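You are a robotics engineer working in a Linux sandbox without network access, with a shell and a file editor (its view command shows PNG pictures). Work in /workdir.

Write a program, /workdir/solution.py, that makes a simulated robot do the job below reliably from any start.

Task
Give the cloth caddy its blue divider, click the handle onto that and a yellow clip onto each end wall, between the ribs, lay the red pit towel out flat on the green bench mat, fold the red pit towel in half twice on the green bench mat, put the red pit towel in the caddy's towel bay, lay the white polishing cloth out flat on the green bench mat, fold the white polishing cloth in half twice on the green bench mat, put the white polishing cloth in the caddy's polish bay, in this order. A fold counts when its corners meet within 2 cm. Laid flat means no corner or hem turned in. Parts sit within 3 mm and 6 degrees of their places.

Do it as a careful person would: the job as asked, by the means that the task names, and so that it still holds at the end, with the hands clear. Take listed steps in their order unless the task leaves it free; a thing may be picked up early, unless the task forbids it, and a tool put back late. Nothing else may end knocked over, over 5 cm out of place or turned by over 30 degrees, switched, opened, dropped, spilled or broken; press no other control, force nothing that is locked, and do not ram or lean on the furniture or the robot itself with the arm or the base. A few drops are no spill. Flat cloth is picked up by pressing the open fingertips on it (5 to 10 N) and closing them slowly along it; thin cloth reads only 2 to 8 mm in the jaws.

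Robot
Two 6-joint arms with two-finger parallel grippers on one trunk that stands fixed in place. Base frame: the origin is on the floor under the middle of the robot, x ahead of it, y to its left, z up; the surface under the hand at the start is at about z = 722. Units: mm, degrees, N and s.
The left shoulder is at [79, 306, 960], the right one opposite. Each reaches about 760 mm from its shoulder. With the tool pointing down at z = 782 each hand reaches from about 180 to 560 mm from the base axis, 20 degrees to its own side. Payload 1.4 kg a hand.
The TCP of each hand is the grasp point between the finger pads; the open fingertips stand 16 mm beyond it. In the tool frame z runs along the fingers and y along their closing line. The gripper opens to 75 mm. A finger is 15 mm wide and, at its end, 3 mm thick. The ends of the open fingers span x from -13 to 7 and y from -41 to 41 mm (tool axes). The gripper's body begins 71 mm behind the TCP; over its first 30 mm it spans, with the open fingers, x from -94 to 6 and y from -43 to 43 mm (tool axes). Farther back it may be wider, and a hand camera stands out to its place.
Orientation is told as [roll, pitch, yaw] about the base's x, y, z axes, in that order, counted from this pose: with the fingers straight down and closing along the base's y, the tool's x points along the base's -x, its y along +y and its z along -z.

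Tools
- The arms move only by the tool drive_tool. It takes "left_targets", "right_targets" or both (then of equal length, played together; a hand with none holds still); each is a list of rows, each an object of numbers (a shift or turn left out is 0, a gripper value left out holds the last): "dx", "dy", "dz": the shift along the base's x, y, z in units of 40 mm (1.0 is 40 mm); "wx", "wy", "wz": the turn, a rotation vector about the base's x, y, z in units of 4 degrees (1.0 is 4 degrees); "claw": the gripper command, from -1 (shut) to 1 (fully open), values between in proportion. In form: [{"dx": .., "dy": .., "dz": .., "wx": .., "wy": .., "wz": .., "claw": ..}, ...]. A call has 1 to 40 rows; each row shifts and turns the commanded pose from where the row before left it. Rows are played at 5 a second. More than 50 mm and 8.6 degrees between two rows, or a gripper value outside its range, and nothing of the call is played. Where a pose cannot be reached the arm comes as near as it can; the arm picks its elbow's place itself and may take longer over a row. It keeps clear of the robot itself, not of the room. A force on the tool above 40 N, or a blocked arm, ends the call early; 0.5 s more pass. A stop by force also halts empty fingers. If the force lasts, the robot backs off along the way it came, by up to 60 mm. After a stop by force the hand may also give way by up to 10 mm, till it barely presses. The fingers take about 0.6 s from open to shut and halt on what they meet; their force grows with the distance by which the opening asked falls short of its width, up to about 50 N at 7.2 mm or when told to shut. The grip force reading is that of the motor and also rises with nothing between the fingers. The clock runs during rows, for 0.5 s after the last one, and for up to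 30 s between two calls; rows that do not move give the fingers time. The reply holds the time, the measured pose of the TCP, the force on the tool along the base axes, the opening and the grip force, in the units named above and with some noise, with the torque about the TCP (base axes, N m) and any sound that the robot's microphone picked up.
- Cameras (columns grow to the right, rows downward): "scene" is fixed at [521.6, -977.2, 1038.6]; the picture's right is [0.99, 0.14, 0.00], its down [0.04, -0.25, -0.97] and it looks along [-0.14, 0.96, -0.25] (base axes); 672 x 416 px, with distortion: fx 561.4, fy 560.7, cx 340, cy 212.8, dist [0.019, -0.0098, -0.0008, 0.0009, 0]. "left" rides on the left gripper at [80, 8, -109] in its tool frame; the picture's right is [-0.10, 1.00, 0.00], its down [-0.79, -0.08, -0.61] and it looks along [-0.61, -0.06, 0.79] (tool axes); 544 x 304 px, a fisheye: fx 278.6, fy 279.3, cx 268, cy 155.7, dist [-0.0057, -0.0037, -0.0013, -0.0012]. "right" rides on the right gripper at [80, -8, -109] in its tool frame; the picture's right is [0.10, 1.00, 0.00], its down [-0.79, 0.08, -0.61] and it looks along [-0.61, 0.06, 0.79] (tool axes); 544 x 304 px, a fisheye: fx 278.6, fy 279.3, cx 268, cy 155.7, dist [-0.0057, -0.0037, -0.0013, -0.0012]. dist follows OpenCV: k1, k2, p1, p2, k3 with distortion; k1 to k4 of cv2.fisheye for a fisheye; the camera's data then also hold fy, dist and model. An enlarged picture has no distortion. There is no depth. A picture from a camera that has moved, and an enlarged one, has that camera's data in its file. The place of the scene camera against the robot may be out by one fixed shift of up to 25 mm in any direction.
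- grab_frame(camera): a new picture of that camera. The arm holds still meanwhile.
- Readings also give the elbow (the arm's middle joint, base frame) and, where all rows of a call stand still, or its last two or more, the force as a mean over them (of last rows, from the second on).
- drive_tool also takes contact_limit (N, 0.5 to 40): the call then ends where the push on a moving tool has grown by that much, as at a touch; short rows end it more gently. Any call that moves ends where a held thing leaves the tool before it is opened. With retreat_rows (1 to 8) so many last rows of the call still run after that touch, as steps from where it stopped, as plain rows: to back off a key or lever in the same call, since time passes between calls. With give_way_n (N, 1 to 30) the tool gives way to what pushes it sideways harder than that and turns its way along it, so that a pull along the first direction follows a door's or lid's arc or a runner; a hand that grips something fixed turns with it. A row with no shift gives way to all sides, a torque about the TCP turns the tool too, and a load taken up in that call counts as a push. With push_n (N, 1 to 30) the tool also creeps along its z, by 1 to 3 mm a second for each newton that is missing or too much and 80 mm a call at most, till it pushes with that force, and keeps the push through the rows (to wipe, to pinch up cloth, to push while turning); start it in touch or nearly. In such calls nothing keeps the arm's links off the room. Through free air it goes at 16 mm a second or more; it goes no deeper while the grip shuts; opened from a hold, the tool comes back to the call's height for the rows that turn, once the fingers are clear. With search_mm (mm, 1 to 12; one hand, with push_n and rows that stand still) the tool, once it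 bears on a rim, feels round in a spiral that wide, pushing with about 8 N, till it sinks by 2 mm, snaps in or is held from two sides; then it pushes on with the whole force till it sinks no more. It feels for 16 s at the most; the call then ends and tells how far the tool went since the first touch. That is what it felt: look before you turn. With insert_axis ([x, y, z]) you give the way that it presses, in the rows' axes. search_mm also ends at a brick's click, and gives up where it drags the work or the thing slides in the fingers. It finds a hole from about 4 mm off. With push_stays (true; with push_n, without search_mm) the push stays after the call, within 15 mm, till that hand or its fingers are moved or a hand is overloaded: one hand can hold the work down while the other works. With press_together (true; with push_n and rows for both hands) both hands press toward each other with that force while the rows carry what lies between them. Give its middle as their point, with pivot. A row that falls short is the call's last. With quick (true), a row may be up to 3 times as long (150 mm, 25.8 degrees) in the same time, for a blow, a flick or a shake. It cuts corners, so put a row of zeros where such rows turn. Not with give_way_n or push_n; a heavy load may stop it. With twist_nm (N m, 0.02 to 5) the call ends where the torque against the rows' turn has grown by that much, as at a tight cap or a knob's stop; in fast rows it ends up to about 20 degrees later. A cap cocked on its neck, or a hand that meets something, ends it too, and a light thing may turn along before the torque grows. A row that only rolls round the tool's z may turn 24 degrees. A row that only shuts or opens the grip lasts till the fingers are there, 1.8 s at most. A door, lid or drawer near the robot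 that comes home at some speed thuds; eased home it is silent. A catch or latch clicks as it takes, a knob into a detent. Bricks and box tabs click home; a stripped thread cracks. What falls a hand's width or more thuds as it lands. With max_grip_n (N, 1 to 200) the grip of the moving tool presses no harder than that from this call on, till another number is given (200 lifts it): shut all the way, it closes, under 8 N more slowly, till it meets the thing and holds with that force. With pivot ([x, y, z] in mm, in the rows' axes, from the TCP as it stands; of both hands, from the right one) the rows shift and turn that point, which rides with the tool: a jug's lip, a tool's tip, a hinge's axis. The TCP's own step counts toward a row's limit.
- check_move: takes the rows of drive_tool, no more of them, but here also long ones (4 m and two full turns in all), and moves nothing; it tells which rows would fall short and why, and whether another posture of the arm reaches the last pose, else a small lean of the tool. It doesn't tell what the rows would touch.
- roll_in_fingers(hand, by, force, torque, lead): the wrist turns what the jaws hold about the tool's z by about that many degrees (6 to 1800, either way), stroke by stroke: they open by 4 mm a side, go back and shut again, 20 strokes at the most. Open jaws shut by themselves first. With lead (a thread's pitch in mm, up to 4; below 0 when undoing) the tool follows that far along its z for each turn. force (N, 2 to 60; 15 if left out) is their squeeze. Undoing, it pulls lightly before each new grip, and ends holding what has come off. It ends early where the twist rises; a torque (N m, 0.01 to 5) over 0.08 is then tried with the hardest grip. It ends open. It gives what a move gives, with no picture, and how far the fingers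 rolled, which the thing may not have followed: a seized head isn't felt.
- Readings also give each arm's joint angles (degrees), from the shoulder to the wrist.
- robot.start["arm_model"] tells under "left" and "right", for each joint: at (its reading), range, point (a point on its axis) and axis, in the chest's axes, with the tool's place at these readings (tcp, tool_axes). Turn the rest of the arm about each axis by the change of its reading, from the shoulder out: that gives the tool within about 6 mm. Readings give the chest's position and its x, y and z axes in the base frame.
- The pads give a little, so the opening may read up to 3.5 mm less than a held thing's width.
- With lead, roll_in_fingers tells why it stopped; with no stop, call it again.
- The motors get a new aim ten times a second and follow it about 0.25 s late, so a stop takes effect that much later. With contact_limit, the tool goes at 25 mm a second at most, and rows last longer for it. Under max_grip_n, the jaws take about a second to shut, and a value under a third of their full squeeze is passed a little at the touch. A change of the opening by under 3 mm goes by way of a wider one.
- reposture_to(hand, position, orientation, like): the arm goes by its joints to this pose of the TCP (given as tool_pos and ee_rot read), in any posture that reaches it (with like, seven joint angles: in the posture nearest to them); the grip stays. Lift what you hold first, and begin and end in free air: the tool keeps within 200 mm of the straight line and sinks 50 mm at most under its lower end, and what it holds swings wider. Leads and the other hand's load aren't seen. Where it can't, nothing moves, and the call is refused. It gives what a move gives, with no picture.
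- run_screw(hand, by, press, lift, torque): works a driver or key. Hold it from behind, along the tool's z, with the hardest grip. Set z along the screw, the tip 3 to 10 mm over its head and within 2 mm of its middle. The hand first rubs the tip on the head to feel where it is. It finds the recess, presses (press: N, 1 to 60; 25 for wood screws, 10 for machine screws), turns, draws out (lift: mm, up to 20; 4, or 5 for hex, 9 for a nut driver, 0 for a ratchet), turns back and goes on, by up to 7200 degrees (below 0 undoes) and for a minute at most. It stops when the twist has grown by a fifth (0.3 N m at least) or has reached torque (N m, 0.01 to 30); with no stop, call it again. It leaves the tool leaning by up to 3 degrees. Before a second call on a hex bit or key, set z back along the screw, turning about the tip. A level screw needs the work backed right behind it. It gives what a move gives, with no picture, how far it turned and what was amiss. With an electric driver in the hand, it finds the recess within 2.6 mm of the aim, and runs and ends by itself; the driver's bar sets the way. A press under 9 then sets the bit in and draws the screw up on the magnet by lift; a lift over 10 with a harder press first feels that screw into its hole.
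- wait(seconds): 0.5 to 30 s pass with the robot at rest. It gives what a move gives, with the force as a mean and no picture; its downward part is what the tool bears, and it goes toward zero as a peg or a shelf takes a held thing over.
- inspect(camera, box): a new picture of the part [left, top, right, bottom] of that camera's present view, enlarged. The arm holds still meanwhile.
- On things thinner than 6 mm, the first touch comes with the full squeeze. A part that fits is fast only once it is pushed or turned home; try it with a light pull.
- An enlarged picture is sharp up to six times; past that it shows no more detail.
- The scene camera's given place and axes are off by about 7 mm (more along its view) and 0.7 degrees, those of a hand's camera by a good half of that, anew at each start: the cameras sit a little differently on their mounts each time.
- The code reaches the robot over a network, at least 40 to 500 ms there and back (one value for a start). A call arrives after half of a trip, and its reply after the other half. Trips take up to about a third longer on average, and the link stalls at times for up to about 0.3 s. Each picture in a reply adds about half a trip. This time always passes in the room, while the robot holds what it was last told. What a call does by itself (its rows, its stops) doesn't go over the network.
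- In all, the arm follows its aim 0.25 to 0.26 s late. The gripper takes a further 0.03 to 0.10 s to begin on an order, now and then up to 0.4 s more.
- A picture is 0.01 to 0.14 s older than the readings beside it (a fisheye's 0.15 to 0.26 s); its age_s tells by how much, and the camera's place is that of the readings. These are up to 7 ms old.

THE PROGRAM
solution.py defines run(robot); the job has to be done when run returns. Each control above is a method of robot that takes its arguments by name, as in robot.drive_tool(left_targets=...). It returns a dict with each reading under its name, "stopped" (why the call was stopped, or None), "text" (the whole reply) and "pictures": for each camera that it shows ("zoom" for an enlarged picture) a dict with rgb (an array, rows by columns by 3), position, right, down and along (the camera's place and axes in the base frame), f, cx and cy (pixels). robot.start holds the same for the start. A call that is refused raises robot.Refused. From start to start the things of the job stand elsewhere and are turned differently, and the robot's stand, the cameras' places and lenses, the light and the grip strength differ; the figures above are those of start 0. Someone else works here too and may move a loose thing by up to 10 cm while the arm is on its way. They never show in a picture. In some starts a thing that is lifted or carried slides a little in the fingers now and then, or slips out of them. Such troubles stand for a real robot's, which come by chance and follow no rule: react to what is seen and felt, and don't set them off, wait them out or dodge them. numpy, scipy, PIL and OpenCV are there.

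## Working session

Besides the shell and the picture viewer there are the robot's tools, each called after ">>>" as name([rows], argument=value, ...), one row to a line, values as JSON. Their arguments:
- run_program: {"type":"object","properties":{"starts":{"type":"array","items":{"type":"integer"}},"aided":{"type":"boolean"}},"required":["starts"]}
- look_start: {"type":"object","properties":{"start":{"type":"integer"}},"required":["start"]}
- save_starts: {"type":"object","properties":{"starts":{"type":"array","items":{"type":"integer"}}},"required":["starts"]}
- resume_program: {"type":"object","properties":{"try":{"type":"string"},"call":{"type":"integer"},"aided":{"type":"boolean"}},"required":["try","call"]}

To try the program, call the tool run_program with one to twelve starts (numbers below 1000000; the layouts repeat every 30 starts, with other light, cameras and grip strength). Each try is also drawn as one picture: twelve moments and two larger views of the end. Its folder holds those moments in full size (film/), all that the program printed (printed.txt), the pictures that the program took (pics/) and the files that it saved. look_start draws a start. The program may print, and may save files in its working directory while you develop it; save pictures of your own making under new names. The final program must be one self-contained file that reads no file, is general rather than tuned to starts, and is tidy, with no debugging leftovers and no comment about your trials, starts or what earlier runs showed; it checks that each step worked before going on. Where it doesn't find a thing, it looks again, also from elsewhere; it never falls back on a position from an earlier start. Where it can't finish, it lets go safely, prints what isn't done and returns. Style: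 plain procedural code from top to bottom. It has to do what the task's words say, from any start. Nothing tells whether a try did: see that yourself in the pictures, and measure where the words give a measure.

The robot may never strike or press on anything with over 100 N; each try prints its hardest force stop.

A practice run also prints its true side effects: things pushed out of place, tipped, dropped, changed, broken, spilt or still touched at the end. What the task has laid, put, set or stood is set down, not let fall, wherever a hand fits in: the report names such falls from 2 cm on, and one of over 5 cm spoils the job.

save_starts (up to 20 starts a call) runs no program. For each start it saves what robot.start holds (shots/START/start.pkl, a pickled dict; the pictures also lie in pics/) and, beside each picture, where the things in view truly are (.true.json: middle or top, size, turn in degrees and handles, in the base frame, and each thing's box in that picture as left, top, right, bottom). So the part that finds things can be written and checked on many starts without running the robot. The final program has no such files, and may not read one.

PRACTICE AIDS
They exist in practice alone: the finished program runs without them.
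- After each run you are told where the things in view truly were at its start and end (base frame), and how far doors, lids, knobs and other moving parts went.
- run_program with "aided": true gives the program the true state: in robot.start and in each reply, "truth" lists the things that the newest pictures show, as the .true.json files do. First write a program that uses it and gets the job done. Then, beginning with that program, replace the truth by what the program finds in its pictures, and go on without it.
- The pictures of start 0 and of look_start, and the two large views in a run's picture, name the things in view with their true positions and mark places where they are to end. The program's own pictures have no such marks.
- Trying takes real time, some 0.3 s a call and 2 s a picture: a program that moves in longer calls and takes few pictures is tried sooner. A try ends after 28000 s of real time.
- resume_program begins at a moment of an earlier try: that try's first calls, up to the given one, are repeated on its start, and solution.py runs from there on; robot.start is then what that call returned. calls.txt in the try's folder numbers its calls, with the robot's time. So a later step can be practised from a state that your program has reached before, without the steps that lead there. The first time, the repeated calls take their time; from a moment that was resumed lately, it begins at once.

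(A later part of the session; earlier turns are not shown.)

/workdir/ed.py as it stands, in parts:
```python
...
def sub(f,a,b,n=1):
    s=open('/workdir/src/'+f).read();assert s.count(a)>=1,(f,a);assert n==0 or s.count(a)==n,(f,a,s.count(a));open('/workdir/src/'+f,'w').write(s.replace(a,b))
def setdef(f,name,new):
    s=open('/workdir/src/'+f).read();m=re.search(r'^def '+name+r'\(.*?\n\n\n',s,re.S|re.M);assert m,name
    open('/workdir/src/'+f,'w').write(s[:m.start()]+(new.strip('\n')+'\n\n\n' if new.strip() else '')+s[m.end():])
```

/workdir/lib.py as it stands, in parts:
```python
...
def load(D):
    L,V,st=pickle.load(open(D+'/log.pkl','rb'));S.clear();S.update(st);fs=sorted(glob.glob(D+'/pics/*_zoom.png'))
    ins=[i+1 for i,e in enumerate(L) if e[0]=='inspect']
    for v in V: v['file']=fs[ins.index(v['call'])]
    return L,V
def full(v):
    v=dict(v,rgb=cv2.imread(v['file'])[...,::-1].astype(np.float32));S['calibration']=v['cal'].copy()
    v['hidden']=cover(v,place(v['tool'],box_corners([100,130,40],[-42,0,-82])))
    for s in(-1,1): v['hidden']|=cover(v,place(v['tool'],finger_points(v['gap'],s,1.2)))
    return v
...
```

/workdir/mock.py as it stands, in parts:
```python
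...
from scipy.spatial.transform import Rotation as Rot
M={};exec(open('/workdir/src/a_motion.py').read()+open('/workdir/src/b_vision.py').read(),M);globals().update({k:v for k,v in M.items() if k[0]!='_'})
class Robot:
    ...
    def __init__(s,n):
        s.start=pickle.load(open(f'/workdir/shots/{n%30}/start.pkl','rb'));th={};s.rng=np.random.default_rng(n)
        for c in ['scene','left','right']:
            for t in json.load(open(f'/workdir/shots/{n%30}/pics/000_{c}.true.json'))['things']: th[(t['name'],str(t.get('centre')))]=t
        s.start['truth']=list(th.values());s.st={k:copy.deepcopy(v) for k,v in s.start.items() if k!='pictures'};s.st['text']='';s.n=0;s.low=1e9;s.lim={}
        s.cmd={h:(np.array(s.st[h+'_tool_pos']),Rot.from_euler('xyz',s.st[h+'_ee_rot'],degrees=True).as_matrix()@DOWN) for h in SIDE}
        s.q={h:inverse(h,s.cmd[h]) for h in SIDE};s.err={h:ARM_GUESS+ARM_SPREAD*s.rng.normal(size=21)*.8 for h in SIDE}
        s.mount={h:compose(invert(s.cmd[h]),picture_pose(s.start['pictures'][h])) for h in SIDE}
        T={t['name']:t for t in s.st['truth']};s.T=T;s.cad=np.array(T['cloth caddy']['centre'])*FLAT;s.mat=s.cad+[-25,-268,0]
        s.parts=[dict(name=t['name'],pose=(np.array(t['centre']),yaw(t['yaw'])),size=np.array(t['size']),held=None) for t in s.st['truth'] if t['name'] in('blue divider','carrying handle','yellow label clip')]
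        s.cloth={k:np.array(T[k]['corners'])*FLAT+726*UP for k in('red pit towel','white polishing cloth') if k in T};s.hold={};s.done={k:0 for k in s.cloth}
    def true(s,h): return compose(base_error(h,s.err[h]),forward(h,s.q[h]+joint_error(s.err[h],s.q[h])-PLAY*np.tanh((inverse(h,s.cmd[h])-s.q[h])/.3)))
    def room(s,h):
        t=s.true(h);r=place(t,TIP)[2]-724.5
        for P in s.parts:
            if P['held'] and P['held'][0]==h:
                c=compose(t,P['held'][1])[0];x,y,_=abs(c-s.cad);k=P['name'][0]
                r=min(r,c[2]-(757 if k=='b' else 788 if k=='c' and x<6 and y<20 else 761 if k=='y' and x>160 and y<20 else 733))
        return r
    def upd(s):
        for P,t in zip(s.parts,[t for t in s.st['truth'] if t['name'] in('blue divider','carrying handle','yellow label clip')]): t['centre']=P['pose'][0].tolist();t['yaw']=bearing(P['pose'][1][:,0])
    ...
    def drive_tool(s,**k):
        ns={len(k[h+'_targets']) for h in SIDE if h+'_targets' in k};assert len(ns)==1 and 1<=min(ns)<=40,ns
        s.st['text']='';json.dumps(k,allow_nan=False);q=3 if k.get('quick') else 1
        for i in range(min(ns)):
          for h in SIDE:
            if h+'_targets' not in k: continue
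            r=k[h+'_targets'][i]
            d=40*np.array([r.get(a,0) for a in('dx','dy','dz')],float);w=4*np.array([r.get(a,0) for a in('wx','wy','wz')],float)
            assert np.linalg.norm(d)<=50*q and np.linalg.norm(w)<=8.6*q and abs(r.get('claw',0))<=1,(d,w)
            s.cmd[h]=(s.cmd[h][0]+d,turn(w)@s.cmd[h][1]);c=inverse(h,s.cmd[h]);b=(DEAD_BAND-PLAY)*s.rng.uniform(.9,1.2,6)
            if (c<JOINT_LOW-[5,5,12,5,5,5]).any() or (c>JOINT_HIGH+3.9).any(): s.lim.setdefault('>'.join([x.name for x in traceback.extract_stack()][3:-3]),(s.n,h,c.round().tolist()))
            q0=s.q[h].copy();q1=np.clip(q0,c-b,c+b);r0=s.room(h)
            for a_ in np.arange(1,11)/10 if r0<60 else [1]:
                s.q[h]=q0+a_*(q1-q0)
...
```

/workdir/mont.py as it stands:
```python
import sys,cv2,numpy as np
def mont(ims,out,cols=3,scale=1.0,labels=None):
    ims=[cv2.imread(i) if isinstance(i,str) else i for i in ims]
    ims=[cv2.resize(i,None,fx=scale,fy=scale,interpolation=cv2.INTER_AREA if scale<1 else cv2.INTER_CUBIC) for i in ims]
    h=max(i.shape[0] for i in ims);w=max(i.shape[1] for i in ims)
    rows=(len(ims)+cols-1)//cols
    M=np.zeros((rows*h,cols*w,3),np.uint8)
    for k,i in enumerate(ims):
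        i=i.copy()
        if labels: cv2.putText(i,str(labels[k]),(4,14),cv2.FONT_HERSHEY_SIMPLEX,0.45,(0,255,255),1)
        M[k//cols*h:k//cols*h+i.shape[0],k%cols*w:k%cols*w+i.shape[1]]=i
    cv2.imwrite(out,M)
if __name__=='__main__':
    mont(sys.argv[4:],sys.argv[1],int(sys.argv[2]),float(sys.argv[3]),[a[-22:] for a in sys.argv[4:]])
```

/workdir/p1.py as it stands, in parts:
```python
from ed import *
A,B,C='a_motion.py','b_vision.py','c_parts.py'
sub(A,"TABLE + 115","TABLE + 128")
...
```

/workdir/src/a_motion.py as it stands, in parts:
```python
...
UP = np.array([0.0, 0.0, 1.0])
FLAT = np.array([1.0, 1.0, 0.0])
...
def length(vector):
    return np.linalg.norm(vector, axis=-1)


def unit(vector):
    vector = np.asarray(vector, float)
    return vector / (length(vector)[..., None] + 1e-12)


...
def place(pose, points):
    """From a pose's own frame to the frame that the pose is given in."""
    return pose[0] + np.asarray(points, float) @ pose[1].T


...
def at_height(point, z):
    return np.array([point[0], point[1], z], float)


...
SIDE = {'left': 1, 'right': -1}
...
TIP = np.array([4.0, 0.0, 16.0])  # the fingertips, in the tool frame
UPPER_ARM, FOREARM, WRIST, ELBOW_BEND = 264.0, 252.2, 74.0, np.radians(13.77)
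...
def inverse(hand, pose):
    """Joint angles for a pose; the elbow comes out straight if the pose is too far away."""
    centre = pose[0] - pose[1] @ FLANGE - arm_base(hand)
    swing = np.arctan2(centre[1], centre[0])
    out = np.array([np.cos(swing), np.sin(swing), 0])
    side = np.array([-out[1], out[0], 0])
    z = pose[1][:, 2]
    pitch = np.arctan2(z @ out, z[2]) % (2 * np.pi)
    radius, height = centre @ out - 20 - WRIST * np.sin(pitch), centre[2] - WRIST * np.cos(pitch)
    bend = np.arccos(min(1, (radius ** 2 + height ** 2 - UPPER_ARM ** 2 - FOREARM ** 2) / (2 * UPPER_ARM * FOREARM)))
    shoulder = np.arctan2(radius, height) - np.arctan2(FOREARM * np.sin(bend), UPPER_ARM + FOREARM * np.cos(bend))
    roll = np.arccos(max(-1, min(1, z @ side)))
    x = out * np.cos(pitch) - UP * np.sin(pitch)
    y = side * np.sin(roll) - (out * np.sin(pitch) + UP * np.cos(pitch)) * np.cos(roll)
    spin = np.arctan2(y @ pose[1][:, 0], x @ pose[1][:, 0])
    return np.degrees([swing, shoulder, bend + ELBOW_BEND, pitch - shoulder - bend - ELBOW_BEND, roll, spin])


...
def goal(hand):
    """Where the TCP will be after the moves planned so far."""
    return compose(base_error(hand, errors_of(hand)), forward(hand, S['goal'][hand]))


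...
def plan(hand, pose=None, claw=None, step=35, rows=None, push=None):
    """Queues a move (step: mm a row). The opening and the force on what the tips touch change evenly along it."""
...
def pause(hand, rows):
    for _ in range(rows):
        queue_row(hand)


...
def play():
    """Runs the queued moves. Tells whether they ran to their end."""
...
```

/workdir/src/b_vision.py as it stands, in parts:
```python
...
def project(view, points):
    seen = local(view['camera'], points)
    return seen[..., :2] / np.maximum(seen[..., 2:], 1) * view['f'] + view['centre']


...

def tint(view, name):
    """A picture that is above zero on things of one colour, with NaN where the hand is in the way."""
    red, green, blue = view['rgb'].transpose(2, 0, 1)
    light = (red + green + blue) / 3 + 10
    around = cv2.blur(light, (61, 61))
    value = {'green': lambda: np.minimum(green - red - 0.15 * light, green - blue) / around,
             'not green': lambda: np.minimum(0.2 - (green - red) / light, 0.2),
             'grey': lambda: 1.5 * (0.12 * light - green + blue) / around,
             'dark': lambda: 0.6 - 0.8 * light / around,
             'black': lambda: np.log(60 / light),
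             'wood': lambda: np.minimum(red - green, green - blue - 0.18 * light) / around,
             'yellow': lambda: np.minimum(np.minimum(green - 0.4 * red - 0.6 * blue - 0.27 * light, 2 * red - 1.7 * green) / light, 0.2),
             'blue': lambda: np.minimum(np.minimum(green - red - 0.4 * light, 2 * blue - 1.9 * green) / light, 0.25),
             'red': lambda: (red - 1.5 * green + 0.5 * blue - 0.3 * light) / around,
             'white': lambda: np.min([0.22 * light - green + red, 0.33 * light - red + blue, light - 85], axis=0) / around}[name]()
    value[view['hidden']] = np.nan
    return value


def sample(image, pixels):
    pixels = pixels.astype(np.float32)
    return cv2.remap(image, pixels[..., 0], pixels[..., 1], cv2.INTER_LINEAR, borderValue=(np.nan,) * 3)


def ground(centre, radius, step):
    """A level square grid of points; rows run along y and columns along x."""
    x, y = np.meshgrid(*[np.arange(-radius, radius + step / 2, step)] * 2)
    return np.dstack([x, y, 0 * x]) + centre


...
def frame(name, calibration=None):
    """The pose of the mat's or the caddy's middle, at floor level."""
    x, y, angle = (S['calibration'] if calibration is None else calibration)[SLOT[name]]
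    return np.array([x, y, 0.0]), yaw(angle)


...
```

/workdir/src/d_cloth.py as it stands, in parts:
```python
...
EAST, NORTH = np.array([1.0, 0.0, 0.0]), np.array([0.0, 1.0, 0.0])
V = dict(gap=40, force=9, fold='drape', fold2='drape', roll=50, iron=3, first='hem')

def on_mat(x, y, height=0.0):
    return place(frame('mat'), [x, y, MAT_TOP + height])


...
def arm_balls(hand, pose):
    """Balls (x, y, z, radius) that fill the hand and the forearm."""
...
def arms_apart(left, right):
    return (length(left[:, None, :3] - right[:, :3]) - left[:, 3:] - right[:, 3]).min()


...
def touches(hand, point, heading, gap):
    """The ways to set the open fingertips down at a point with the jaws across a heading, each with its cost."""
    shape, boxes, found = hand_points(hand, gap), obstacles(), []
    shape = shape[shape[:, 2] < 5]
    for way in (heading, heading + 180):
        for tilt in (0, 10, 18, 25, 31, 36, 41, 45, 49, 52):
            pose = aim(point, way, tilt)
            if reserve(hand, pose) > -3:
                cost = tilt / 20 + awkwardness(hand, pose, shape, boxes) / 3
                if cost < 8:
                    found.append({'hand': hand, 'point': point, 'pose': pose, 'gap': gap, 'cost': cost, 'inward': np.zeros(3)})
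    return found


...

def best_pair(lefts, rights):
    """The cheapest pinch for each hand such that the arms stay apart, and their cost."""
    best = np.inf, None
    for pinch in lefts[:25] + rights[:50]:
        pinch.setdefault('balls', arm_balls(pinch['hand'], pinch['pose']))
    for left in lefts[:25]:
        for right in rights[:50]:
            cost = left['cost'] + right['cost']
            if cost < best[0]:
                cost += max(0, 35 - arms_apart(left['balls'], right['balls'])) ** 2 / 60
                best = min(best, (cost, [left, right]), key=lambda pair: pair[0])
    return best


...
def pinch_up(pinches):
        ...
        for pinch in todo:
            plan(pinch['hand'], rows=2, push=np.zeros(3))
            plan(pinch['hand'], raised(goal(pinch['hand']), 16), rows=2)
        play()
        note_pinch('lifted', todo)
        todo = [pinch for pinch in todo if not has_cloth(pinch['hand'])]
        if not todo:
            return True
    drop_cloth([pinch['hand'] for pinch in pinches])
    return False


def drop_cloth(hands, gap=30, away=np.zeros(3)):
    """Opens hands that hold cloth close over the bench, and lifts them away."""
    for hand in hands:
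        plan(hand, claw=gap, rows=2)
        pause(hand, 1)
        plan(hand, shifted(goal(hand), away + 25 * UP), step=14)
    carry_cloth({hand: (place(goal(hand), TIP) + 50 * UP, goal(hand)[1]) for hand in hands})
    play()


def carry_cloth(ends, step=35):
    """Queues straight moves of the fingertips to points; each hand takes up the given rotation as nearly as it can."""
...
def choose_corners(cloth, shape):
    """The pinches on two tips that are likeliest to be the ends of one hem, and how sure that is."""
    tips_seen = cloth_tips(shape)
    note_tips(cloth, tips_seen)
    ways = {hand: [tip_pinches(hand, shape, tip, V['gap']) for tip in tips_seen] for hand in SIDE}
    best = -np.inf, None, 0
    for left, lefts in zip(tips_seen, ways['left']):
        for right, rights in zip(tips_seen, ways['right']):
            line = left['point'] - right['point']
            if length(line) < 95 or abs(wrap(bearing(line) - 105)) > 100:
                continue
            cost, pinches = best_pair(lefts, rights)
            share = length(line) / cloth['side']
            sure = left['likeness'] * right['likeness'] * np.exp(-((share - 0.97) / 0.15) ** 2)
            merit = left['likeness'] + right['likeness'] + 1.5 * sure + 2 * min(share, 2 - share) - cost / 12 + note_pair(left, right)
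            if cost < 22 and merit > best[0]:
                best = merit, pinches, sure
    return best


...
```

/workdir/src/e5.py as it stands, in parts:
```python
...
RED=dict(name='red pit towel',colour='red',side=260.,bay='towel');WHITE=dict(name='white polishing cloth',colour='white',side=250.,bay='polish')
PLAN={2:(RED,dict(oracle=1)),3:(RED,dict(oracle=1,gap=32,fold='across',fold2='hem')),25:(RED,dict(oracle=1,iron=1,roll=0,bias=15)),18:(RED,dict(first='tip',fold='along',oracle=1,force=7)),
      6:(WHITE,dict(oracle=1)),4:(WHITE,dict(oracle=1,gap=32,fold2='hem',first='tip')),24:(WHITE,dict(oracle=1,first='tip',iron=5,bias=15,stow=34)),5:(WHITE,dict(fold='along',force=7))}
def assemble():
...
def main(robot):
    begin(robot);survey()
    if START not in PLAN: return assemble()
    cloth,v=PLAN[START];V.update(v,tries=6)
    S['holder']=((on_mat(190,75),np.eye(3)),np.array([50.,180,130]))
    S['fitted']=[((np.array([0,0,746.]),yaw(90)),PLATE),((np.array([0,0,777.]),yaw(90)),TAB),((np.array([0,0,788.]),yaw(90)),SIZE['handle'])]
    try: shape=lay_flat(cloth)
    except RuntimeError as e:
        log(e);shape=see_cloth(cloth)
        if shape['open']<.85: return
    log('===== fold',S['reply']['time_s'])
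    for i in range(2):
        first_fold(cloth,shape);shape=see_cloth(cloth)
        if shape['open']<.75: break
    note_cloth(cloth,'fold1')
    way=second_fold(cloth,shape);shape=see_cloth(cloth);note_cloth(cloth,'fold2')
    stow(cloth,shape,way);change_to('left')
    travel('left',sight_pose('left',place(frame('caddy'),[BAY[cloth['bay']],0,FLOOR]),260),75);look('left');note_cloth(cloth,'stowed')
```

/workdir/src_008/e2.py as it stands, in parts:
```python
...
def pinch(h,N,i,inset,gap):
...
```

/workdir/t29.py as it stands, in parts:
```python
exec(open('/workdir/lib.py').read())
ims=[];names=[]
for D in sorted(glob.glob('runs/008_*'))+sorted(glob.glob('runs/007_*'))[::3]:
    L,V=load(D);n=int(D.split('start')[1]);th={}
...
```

```bash
cd /workdir; cat > t30.py <<'E'
exec(open('/workdir/lib.py').read())
ims=[];names=[]
fs=[]
for s in (2,6,20,1):
    f=sorted(glob.glob(f'runs/006_start{s}/pics/*zoom.png'));fs+=[f[0],f[-1]]
for D in sorted(glob.glob('runs/008_*'))+sorted(glob.glob('runs/007_*'))[3:7]: fs.append(sorted(glob.glob(D+'/pics/*zoom.png'))[3])
for f in fs:
    im=cv2.imread(f);v=dict(rgb=im[...,::-1].astype(np.float32),hidden=np.zeros(im.shape[:2],bool))
    m=tint(v,'white')>0;im[m]=im[m]*[1,.5,1];ims.append(im);names.append(f[5:].replace('pics/',''))
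mont(ims,'v/a.png',7,.5,names)
E
python3 t30.py
```

```text
(no output)
```

View /workdir/v/a.png

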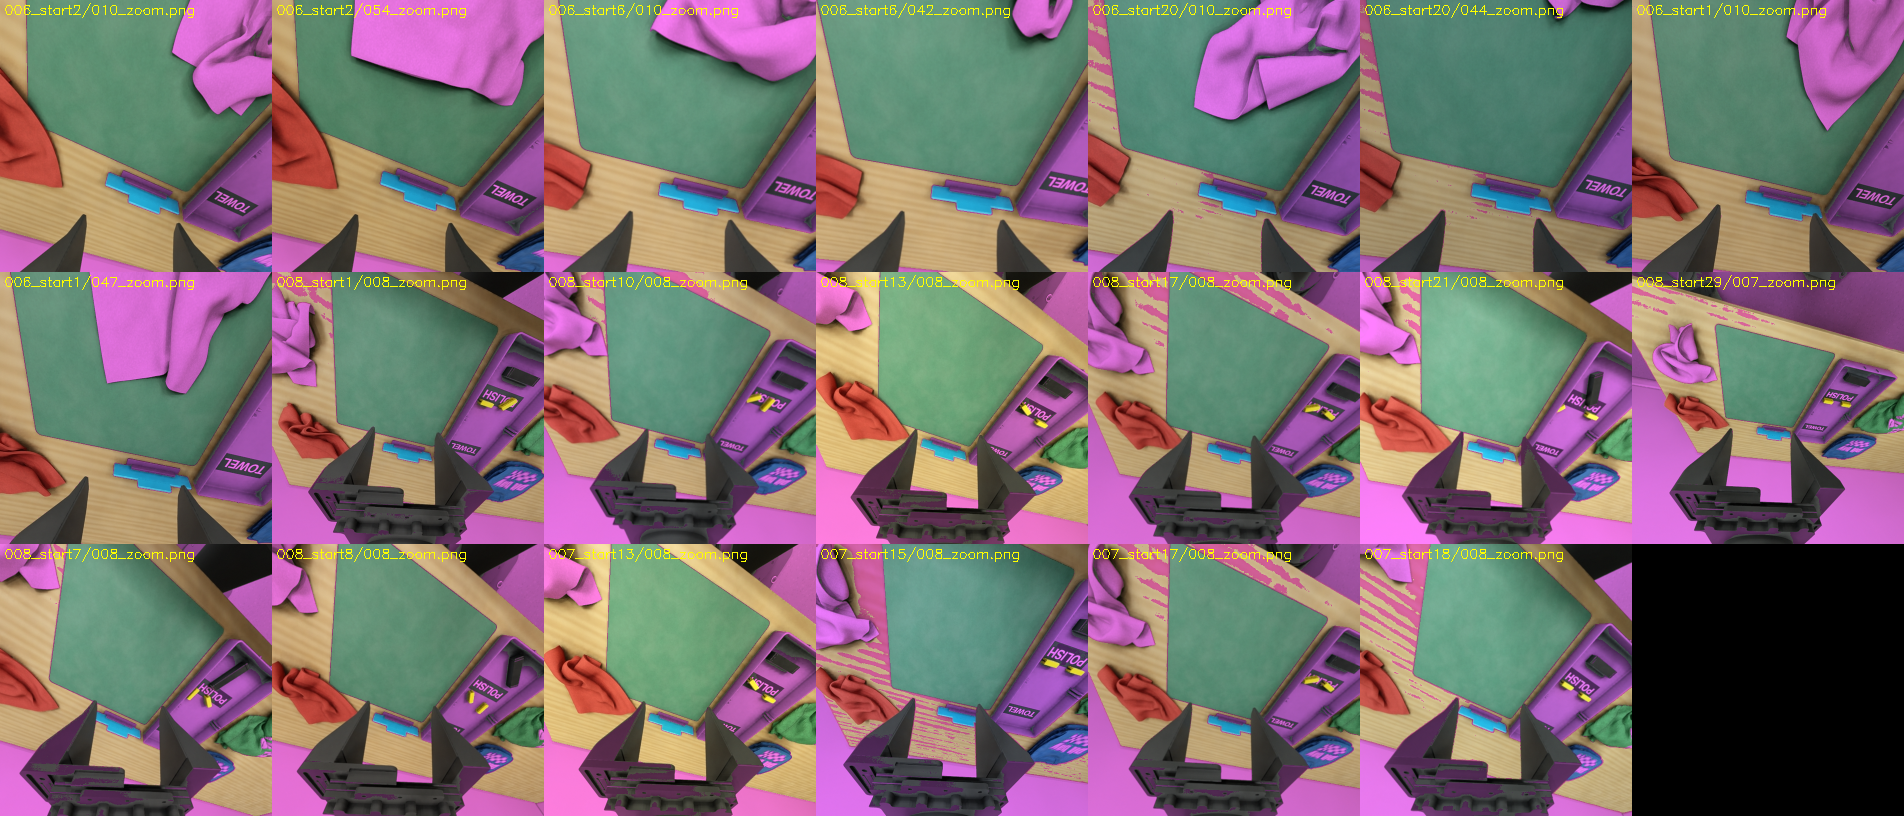

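```bash
cd /workdir; cat > p2.py <<'E'
from ed import *
A,B,C,D='a_motion.py','b_vision.py','c_parts.py','d_cloth.py'
sub(B,"""'white': lambda: np.min([0.22 * light - green + red, 0.33 * light - red + blue, light - 85], axis=0) / around}[name]()""",
"""'white': lambda: np.min([paler((green - red) / light, green > blue), paler((red - blue) / light, green > 0.7 * red), light / 70 - 1], 0)}[name]()""")
sub(B,"def tint(",'''def paler(hue, among):
    """Above zero where a hue is much weaker than in the pixels that show it clearly."""
    clear = hue[among & (hue > 0.26)]
    return (np.median(clear) if len(clear) > 500 else 0.45) - 0.2 - hue


def tint(''')
sub(A,"bend = np.arccos(min(1, (radius ** 2 + height ** 2 - UPPER_ARM ** 2 - FOREARM ** 2) / (2 * UPPER_ARM * FOREARM)))","bend = np.arccos(max(-1, min(1, (radius ** 2 + height ** 2 - UPPER_ARM ** 2 - FOREARM ** 2) / (2 * UPPER_ARM * FOREARM))))")
setdef(D,'drop_cloth','''
def drop_cloth(hands, gap=30, away=np.zeros(3)):
    """Opens hands that hold cloth close over the bench, and lifts them away."""
    for hand in hands:
        pause(hand, 1)
        plan(hand, claw=gap, rows=2)
        pause(hand, 1)
    for shift, step in ((away + 22 * UP, 14), (50 * UP, 30)):
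        carry_cloth({hand: (place(goal(hand), TIP) + shift, goal(hand)[1]) for hand in hands}, step)
    play()
''')
s=open('mock.py').read()
s=s.replace("        return r\n    def upd","""        if len(s.hold)==2:
            d=length(place(s.true('left'),TIP)-place(s.true('right'),TIP));s.d0=getattr(s,'d0',None) or d;r=min(r,s.d0+4-d+(99 if getattr(s,'long',0) else 0))
        else: s.d0=None
        return r
    def upd""").replace("s.st['text']='';","s.st['text']='';s.long=min(ns)>8;")
open('mock.py','w').write(s)
E
python3 p2.py; python3 t30.py; ./build.sh e5;  timeout 100 python3 mock.py 6; grep -v "locate\|true" /tmp/mock_start6/log.txt | head -20 | cut -c1-150
```

```text
Traceback (most recent call last):
  File "/workdir/mock.py", line 103, in <module>
    exec(compile(open('/workdir/solution.py').read(),'/workdir/solution.py','exec'),G);r=Robot(n)
                                                                                         ~~~~~^^^
  File "/workdir/mock.py", line 11, in __init__
    s.start['truth']=list(th.values());s.st={k:copy.deepcopy(v) for k,v in s.start.items() if k!='pictures'};s.st['text']='';s.long=min(ns)>8;s.n=0;s.low=1e9;s.lim={}
                                                                                                                                        ^^
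NameError: name 'ns' is not defined. Did you mean: 's'?
grep: /tmp/mock_start6/log.txt: No such file or directory
```

View /workdir/v/a.png

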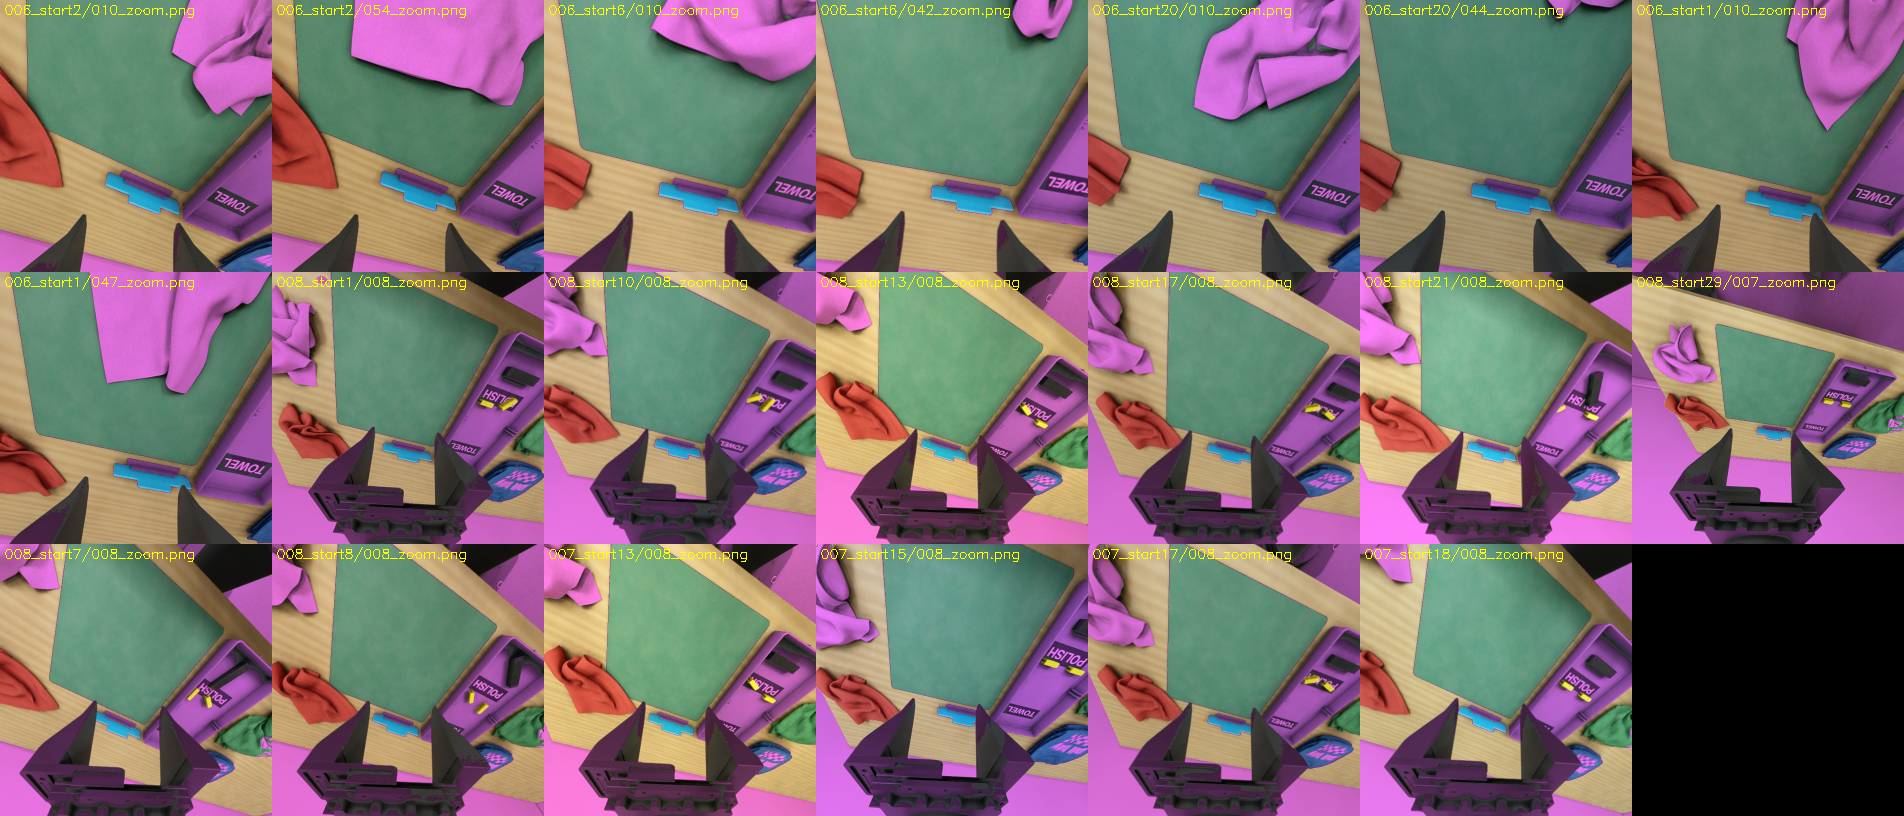

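```bash
cd /workdir; sed -i 's/s.long=min(ns)>8;s.n=0/s.n=0/' mock.py; timeout 100 python3 mock.py 6; grep -v "locate\|true" /tmp/mock_start6/log.txt | head -20 | cut -c1-150; python3 -c "
import json
for c in ['scene','left','right']: print([t for t in json.load(open(f'/workdir/shots/6/pics/000_{c}.true.json'))['things'] if 'white' in t['name']])"
```

```text
6 calls 107 sim s 248 lowest 724 cpu 14.6 []
During handling of the above exception, another exception occurred:

Traceback (most recent call last):
  File "/workdir/solution.py", line 1791, in run
    try: main(Spy(robot))
  File "/workdir/solution.py", line 1832, in main
    log(e);shape=see_cloth(cloth)
  File "/workdir/solution.py", line 1269, in see_cloth
5 fingertips [-14.7  -9.0  -7.1  -9.7] 1.94
16 fingertips [-16.2   6.6 -16.9   8.7] 1.99
30 SHAPE 0.24 True stray inf [167.0 150.3 167.0 150.3]
30 tips [(0, 0.38), (3, 0.64), (-1, 1.0), (-1, 0.0)]
30 choice 0 -inf 0 52.0
32 shut right open 3 tilt 0 off [-17.4  16.2  -0.0] F [-0.3, 0.5, -0.2]
33 lifted right open 3
38 SHAPE 0.33 True stray 18.48 [110.1 203.2  70.9 243.6]
38 tips [(0, 0.07), (1, 0.31), (3, 0.98), (2, 0.91)]
38 choice 1 6.15 0.28 78.8
40 shut left open 3 tilt 25 off [ 4.1 20.0 -0.5] F [-0.8, 0.2, -0.3]
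40 shut right open 3 tilt 0 off [17.8 11.1 -0.4] F [-0.3, 0.5, -0.2]
41 lifted left open 3
41 lifted right open 3
42 stretch 210.6 211.48 3 3
43 stretch 238.6 212.63 3 3
43 spread 209.63 54.66 body -1.23 hem True sure 0.28
44 hanging open 0.5 top 781.0 own [[-129, 59, 3], [-49, 129, 3], [111, -61, 3], [61, -111, 3]] d [106, 248, 70, 254, 268, 264]
52 SHAPE 0.96 True stray 10.97 [222.0 250.5 255.9 252.8]
52 tips [(3, 0.99), (2, 0.99), (0, 0.99), (-1, 0.39), (-1, 0.04), (-1, 0.03)]
[{'name': 'white polishing cloth', 'centre': [399.0, -492.0, 739.0], 'corners': [[400.0, -567.0, 742.0], [435.0, -575.0, 733.0], [461.0, -413.0, 736.0], [295.0, -451.0, 733.0]], 'top_z': 781.0, 'own_corners': [[295.0, -451.0, 733.0], [331.0, -494.0, 743.0], [452.0, -508.0, 724.0], [461.0, -413.0, 736.0]], 'lies_open': 0.24, 'box': [236, 311, 341, 402]}]
[{'name': 'white polishing cloth', 'centre': [399.0, -492.0, 739.0], 'corners': [[400.0, -567.0, 742.0], [435.0, -575.0, 733.0], [461.0, -413.0, 736.0], [295.0, -451.0, 733.0]], 'top_z': 781.0, 'own_corners': [[295.0, -451.0, 733.0], [331.0, -494.0, 743.0], [452.0, -508.0, 724.0], [461.0, -413.0, 736.0]], 'lies_open': 0.24, 'box': [-42, 139, -40, 144]}]
[{'name': 'white polishing cloth', 'centre': [399.0, -492.0, 739.0], 'corners': [[400.0, -567.0, 742.0], [435.0, -575.0, 733.0], [461.0, -413.0, 736.0], [295.0, -451.0, 733.0]], 'top_z': 781.0, 'own_corners': [[295.0, -451.0, 733.0], [331.0, -494.0, 743.0], [452.0, -508.0, 724.0], [461.0, -413.0, 736.0]], 'lies_open': 0.24, 'box': [80, 46, 176, 163]}]
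```

```bash
cd /workdir; grep "SHAPE\|choice\|spread" /tmp/mock_start6/log.txt | head -12 | cut -c1-150; cat > sc.py <<'E'
# python3 sc.py cols dir [dir...] : top-view maps of the cloth
exec(open('/workdir/lib.py').read())
def topview(v,res=1.6,rad=215,marks=True):
    w=full(v);c=v['cloth'];m=frame('mat')[0];mid=c['outline'].mean(0)
    g=ground(at_height(m if length((mid-m)*FLAT)<90 else mid,726),rad,res).transpose(1,0,2)[::-1,::-1]
    im=np.nan_to_num(sample(w['rgb'],project(w,g)))[...,::-1].astype(np.uint8).copy();px=lambda p:((g[0,0]-p)[...,1::-1]/res).round().astype(np.int32)
    if marks:
        for i,p in enumerate(c['own']): u=px(p).tolist();cv2.circle(im,u,2,(255,0,0),-1);cv2.putText(im,str(i),u,0,.4,(255,0,0))
        for p,P,gap in v.get('pinches',[]): cv2.line(im,px(p-P[1][:,1]*gap/2).tolist(),px(p+P[1][:,1]*gap/2).tolist(),(0,200,255),2)
    return im
if __name__=='__main__':
    cols=int(sys.argv[1]);ims=[];names=[]
    for D in sys.argv[2:]:
        L,Vs=load(D);Vs=[v for v in Vs if 'cloth' in v]
        for v in Vs: ims.append(topview(v,430*cols/1960));names.append('%s:%d %.2f'%(D.split('start')[1],v['call'],v['cloth']['truth']['lies_open']))
        while len(ims)%cols: ims.append(ims[0]*0);names.append('')
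    mont(ims,'/workdir/v/a.png',cols,1,names)
E
python3 sc.py 9 /tmp/mock_start6
```

```text
30 SHAPE 0.24 True stray inf [167.0 150.3 167.0 150.3]
30 choice 0 -inf 0 52.0
38 SHAPE 0.33 True stray 18.48 [110.1 203.2  70.9 243.6]
38 choice 1 6.15 0.28 78.8
43 spread 209.63 54.66 body -1.23 hem True sure 0.28
52 SHAPE 0.96 True stray 10.97 [222.0 250.5 255.9 252.8]
52 choice 2 8.09 0.97 113.2
58 spread 194.76 90.66 body 1.41 hem False sure 0.97
66 SHAPE 0.97 True stray 9.17 [223.7 250.5 255.5 252.5]
66 choice 3 8.09 0.98 147.6
72 spread 194.8 92.09 body 1.42 hem False sure 0.98
78 SHAPE 0.51 True stray 1.71 [124.5 250.5 124.5 250.5]
```

View /workdir/v/a.png

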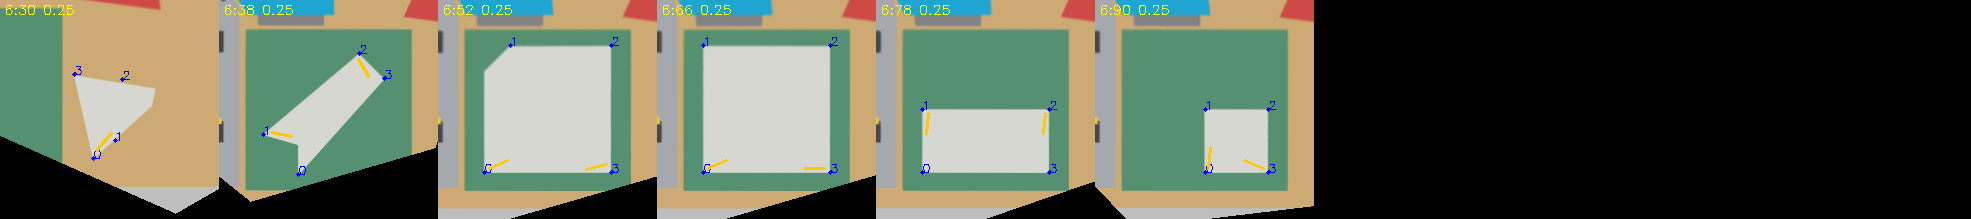

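```bash
cd /workdir; cat > p3.py <<'E'
from ed import *
A,B,C,D='a_motion.py','b_vision.py','c_parts.py','d_cloth.py'
sub('e5.py',"((on_mat(190,75),np.eye(3)),np.array([50.,180,130]))","((on_mat(190,75,30),np.eye(3)),np.array([50.,180,64]))")
sub(D,"            cost, pinches = best_pair(lefts, rights)\n","""            cost, pinches = best_pair(*([dict(pinch, cost=pinch['cost'] + V['square'] * abs(pinch['pose'][1][:, 1] @ unit(line))) for pinch in found]
                                        for found in (lefts, rights)))
""")
sub(D,"first='hem')","first='hem', square=3)")
setdef(D,'best_pair','''
def best_pair(lefts, rights):
    """The cheapest pinch for each hand such that the arms stay apart, and their cost."""
    best = np.inf, None
    for left in sorted(lefts, key=lambda pinch: pinch['cost'])[:25]:
        for right in sorted(rights, key=lambda pinch: pinch['cost'])[:60]:
            cost = left['cost'] + right['cost']
            if cost < best[0]:
                cost += max(0, 35 - arms_apart(left['balls'], right['balls'])) ** 2 / 60
                best = min(best, (cost, [left, right]), key=lambda pair: pair[0])
    return best
''')
sub(D,"'inward': np.zeros(3)})","'inward': np.zeros(3),\n                                  'balls': arm_balls(hand, pose)})")
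sub('e5.py',"fold='across',fold2='hem')","fold='across',fold2='hem',square=0)")
sub('e5.py',"iron=5,bias=15,stow=34","iron=5,bias=15,stow=34,square=-1")
s=open('mock.py').read();s=s.replace("s.long=min(ns)>8","s.long=min(ns)>8;s.d0=getattr(s,'d0',None)").replace("+(99 if getattr(s,'long',0) else 0)","+(99 if getattr(s,'long',0) and s.row<s.rows-5 else 0)").replace("          for h in SIDE:\n            if h+'_t","          s.row,s.rows=i,min(ns)\n          for h in SIDE:\n            if h+'_t");open('mock.py','w').write(s)
E
python3 p3.py; ./build.sh e5 && timeout 560 python3 mock.py 2 3 25 18 6 4 24 5 51; grep -h "spread" /tmp/mock_start*/log.txt | head -16
```

```text
2 calls 97 sim s 221 lowest 724 cpu 9.3 [('survey>calibrate_on>look>look', (22, 'left', [-29.0, 47.0, 45.0, 87.0, 90.0, 23.0])), ('first_fold>fold_by_ridge>pinch_up', (64, 'left', [-42.0, 68.0, 30.0, 74.0, 101.0, 40.0]))]
3 calls 91 sim s 215 lowest 724 cpu 9.8 []
25 calls 95 sim s 219 lowest 723 cpu 8.0 []
18 calls 96 sim s 237 lowest 724 cpu 9.6 []
6 calls 97 sim s 224 lowest 724 cpu 10.3 []
4 calls 95 sim s 221 lowest 724 cpu 9.6 []
24 calls 98 sim s 227 lowest 724 cpu 9.6 []
5 calls 95 sim s 224 lowest 724 cpu 10.7 []
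51 calls 181 sim s 336 lowest 724 cpu 11.7 []
42 spread 197.93 48.52 body -1.21 hem True sure 0.24
56 spread 240.81 16.62 body 1.44 hem True sure 0.97
42 spread 196.38 46.84 body -1.2 hem True sure 0.24
55 spread 239.07 15.8 body 1.44 hem True sure 0.98
43 spread 203.62 71.15 body -1.19 hem False sure 0.24
57 spread 195.93 93.26 body 1.43 hem False sure 0.97
42 spread 203.32 42.94 body -1.19 hem True sure 0.25
53 spread 237.94 15.31 body 1.43 hem True sure 0.97
41 spread 200.69 56.26 body -1.2 hem True sure 0.26
54 spread 209.4 79.62 body 1.4 hem False sure 0.98
42 spread 203.95 43.66 body -1.21 hem True sure 0.24
55 spread 230.61 17.82 body 1.43 hem True sure 0.97
42 spread 203.46 42.69 body -1.21 hem True sure 0.29
55 spread 231.38 18.66 body 1.42 hem True sure 0.96
42 spread 197.23 48.05 body -1.23 hem True sure 0.28
55 spread 229.52 18.37 body 1.43 hem True sure 0.96
```

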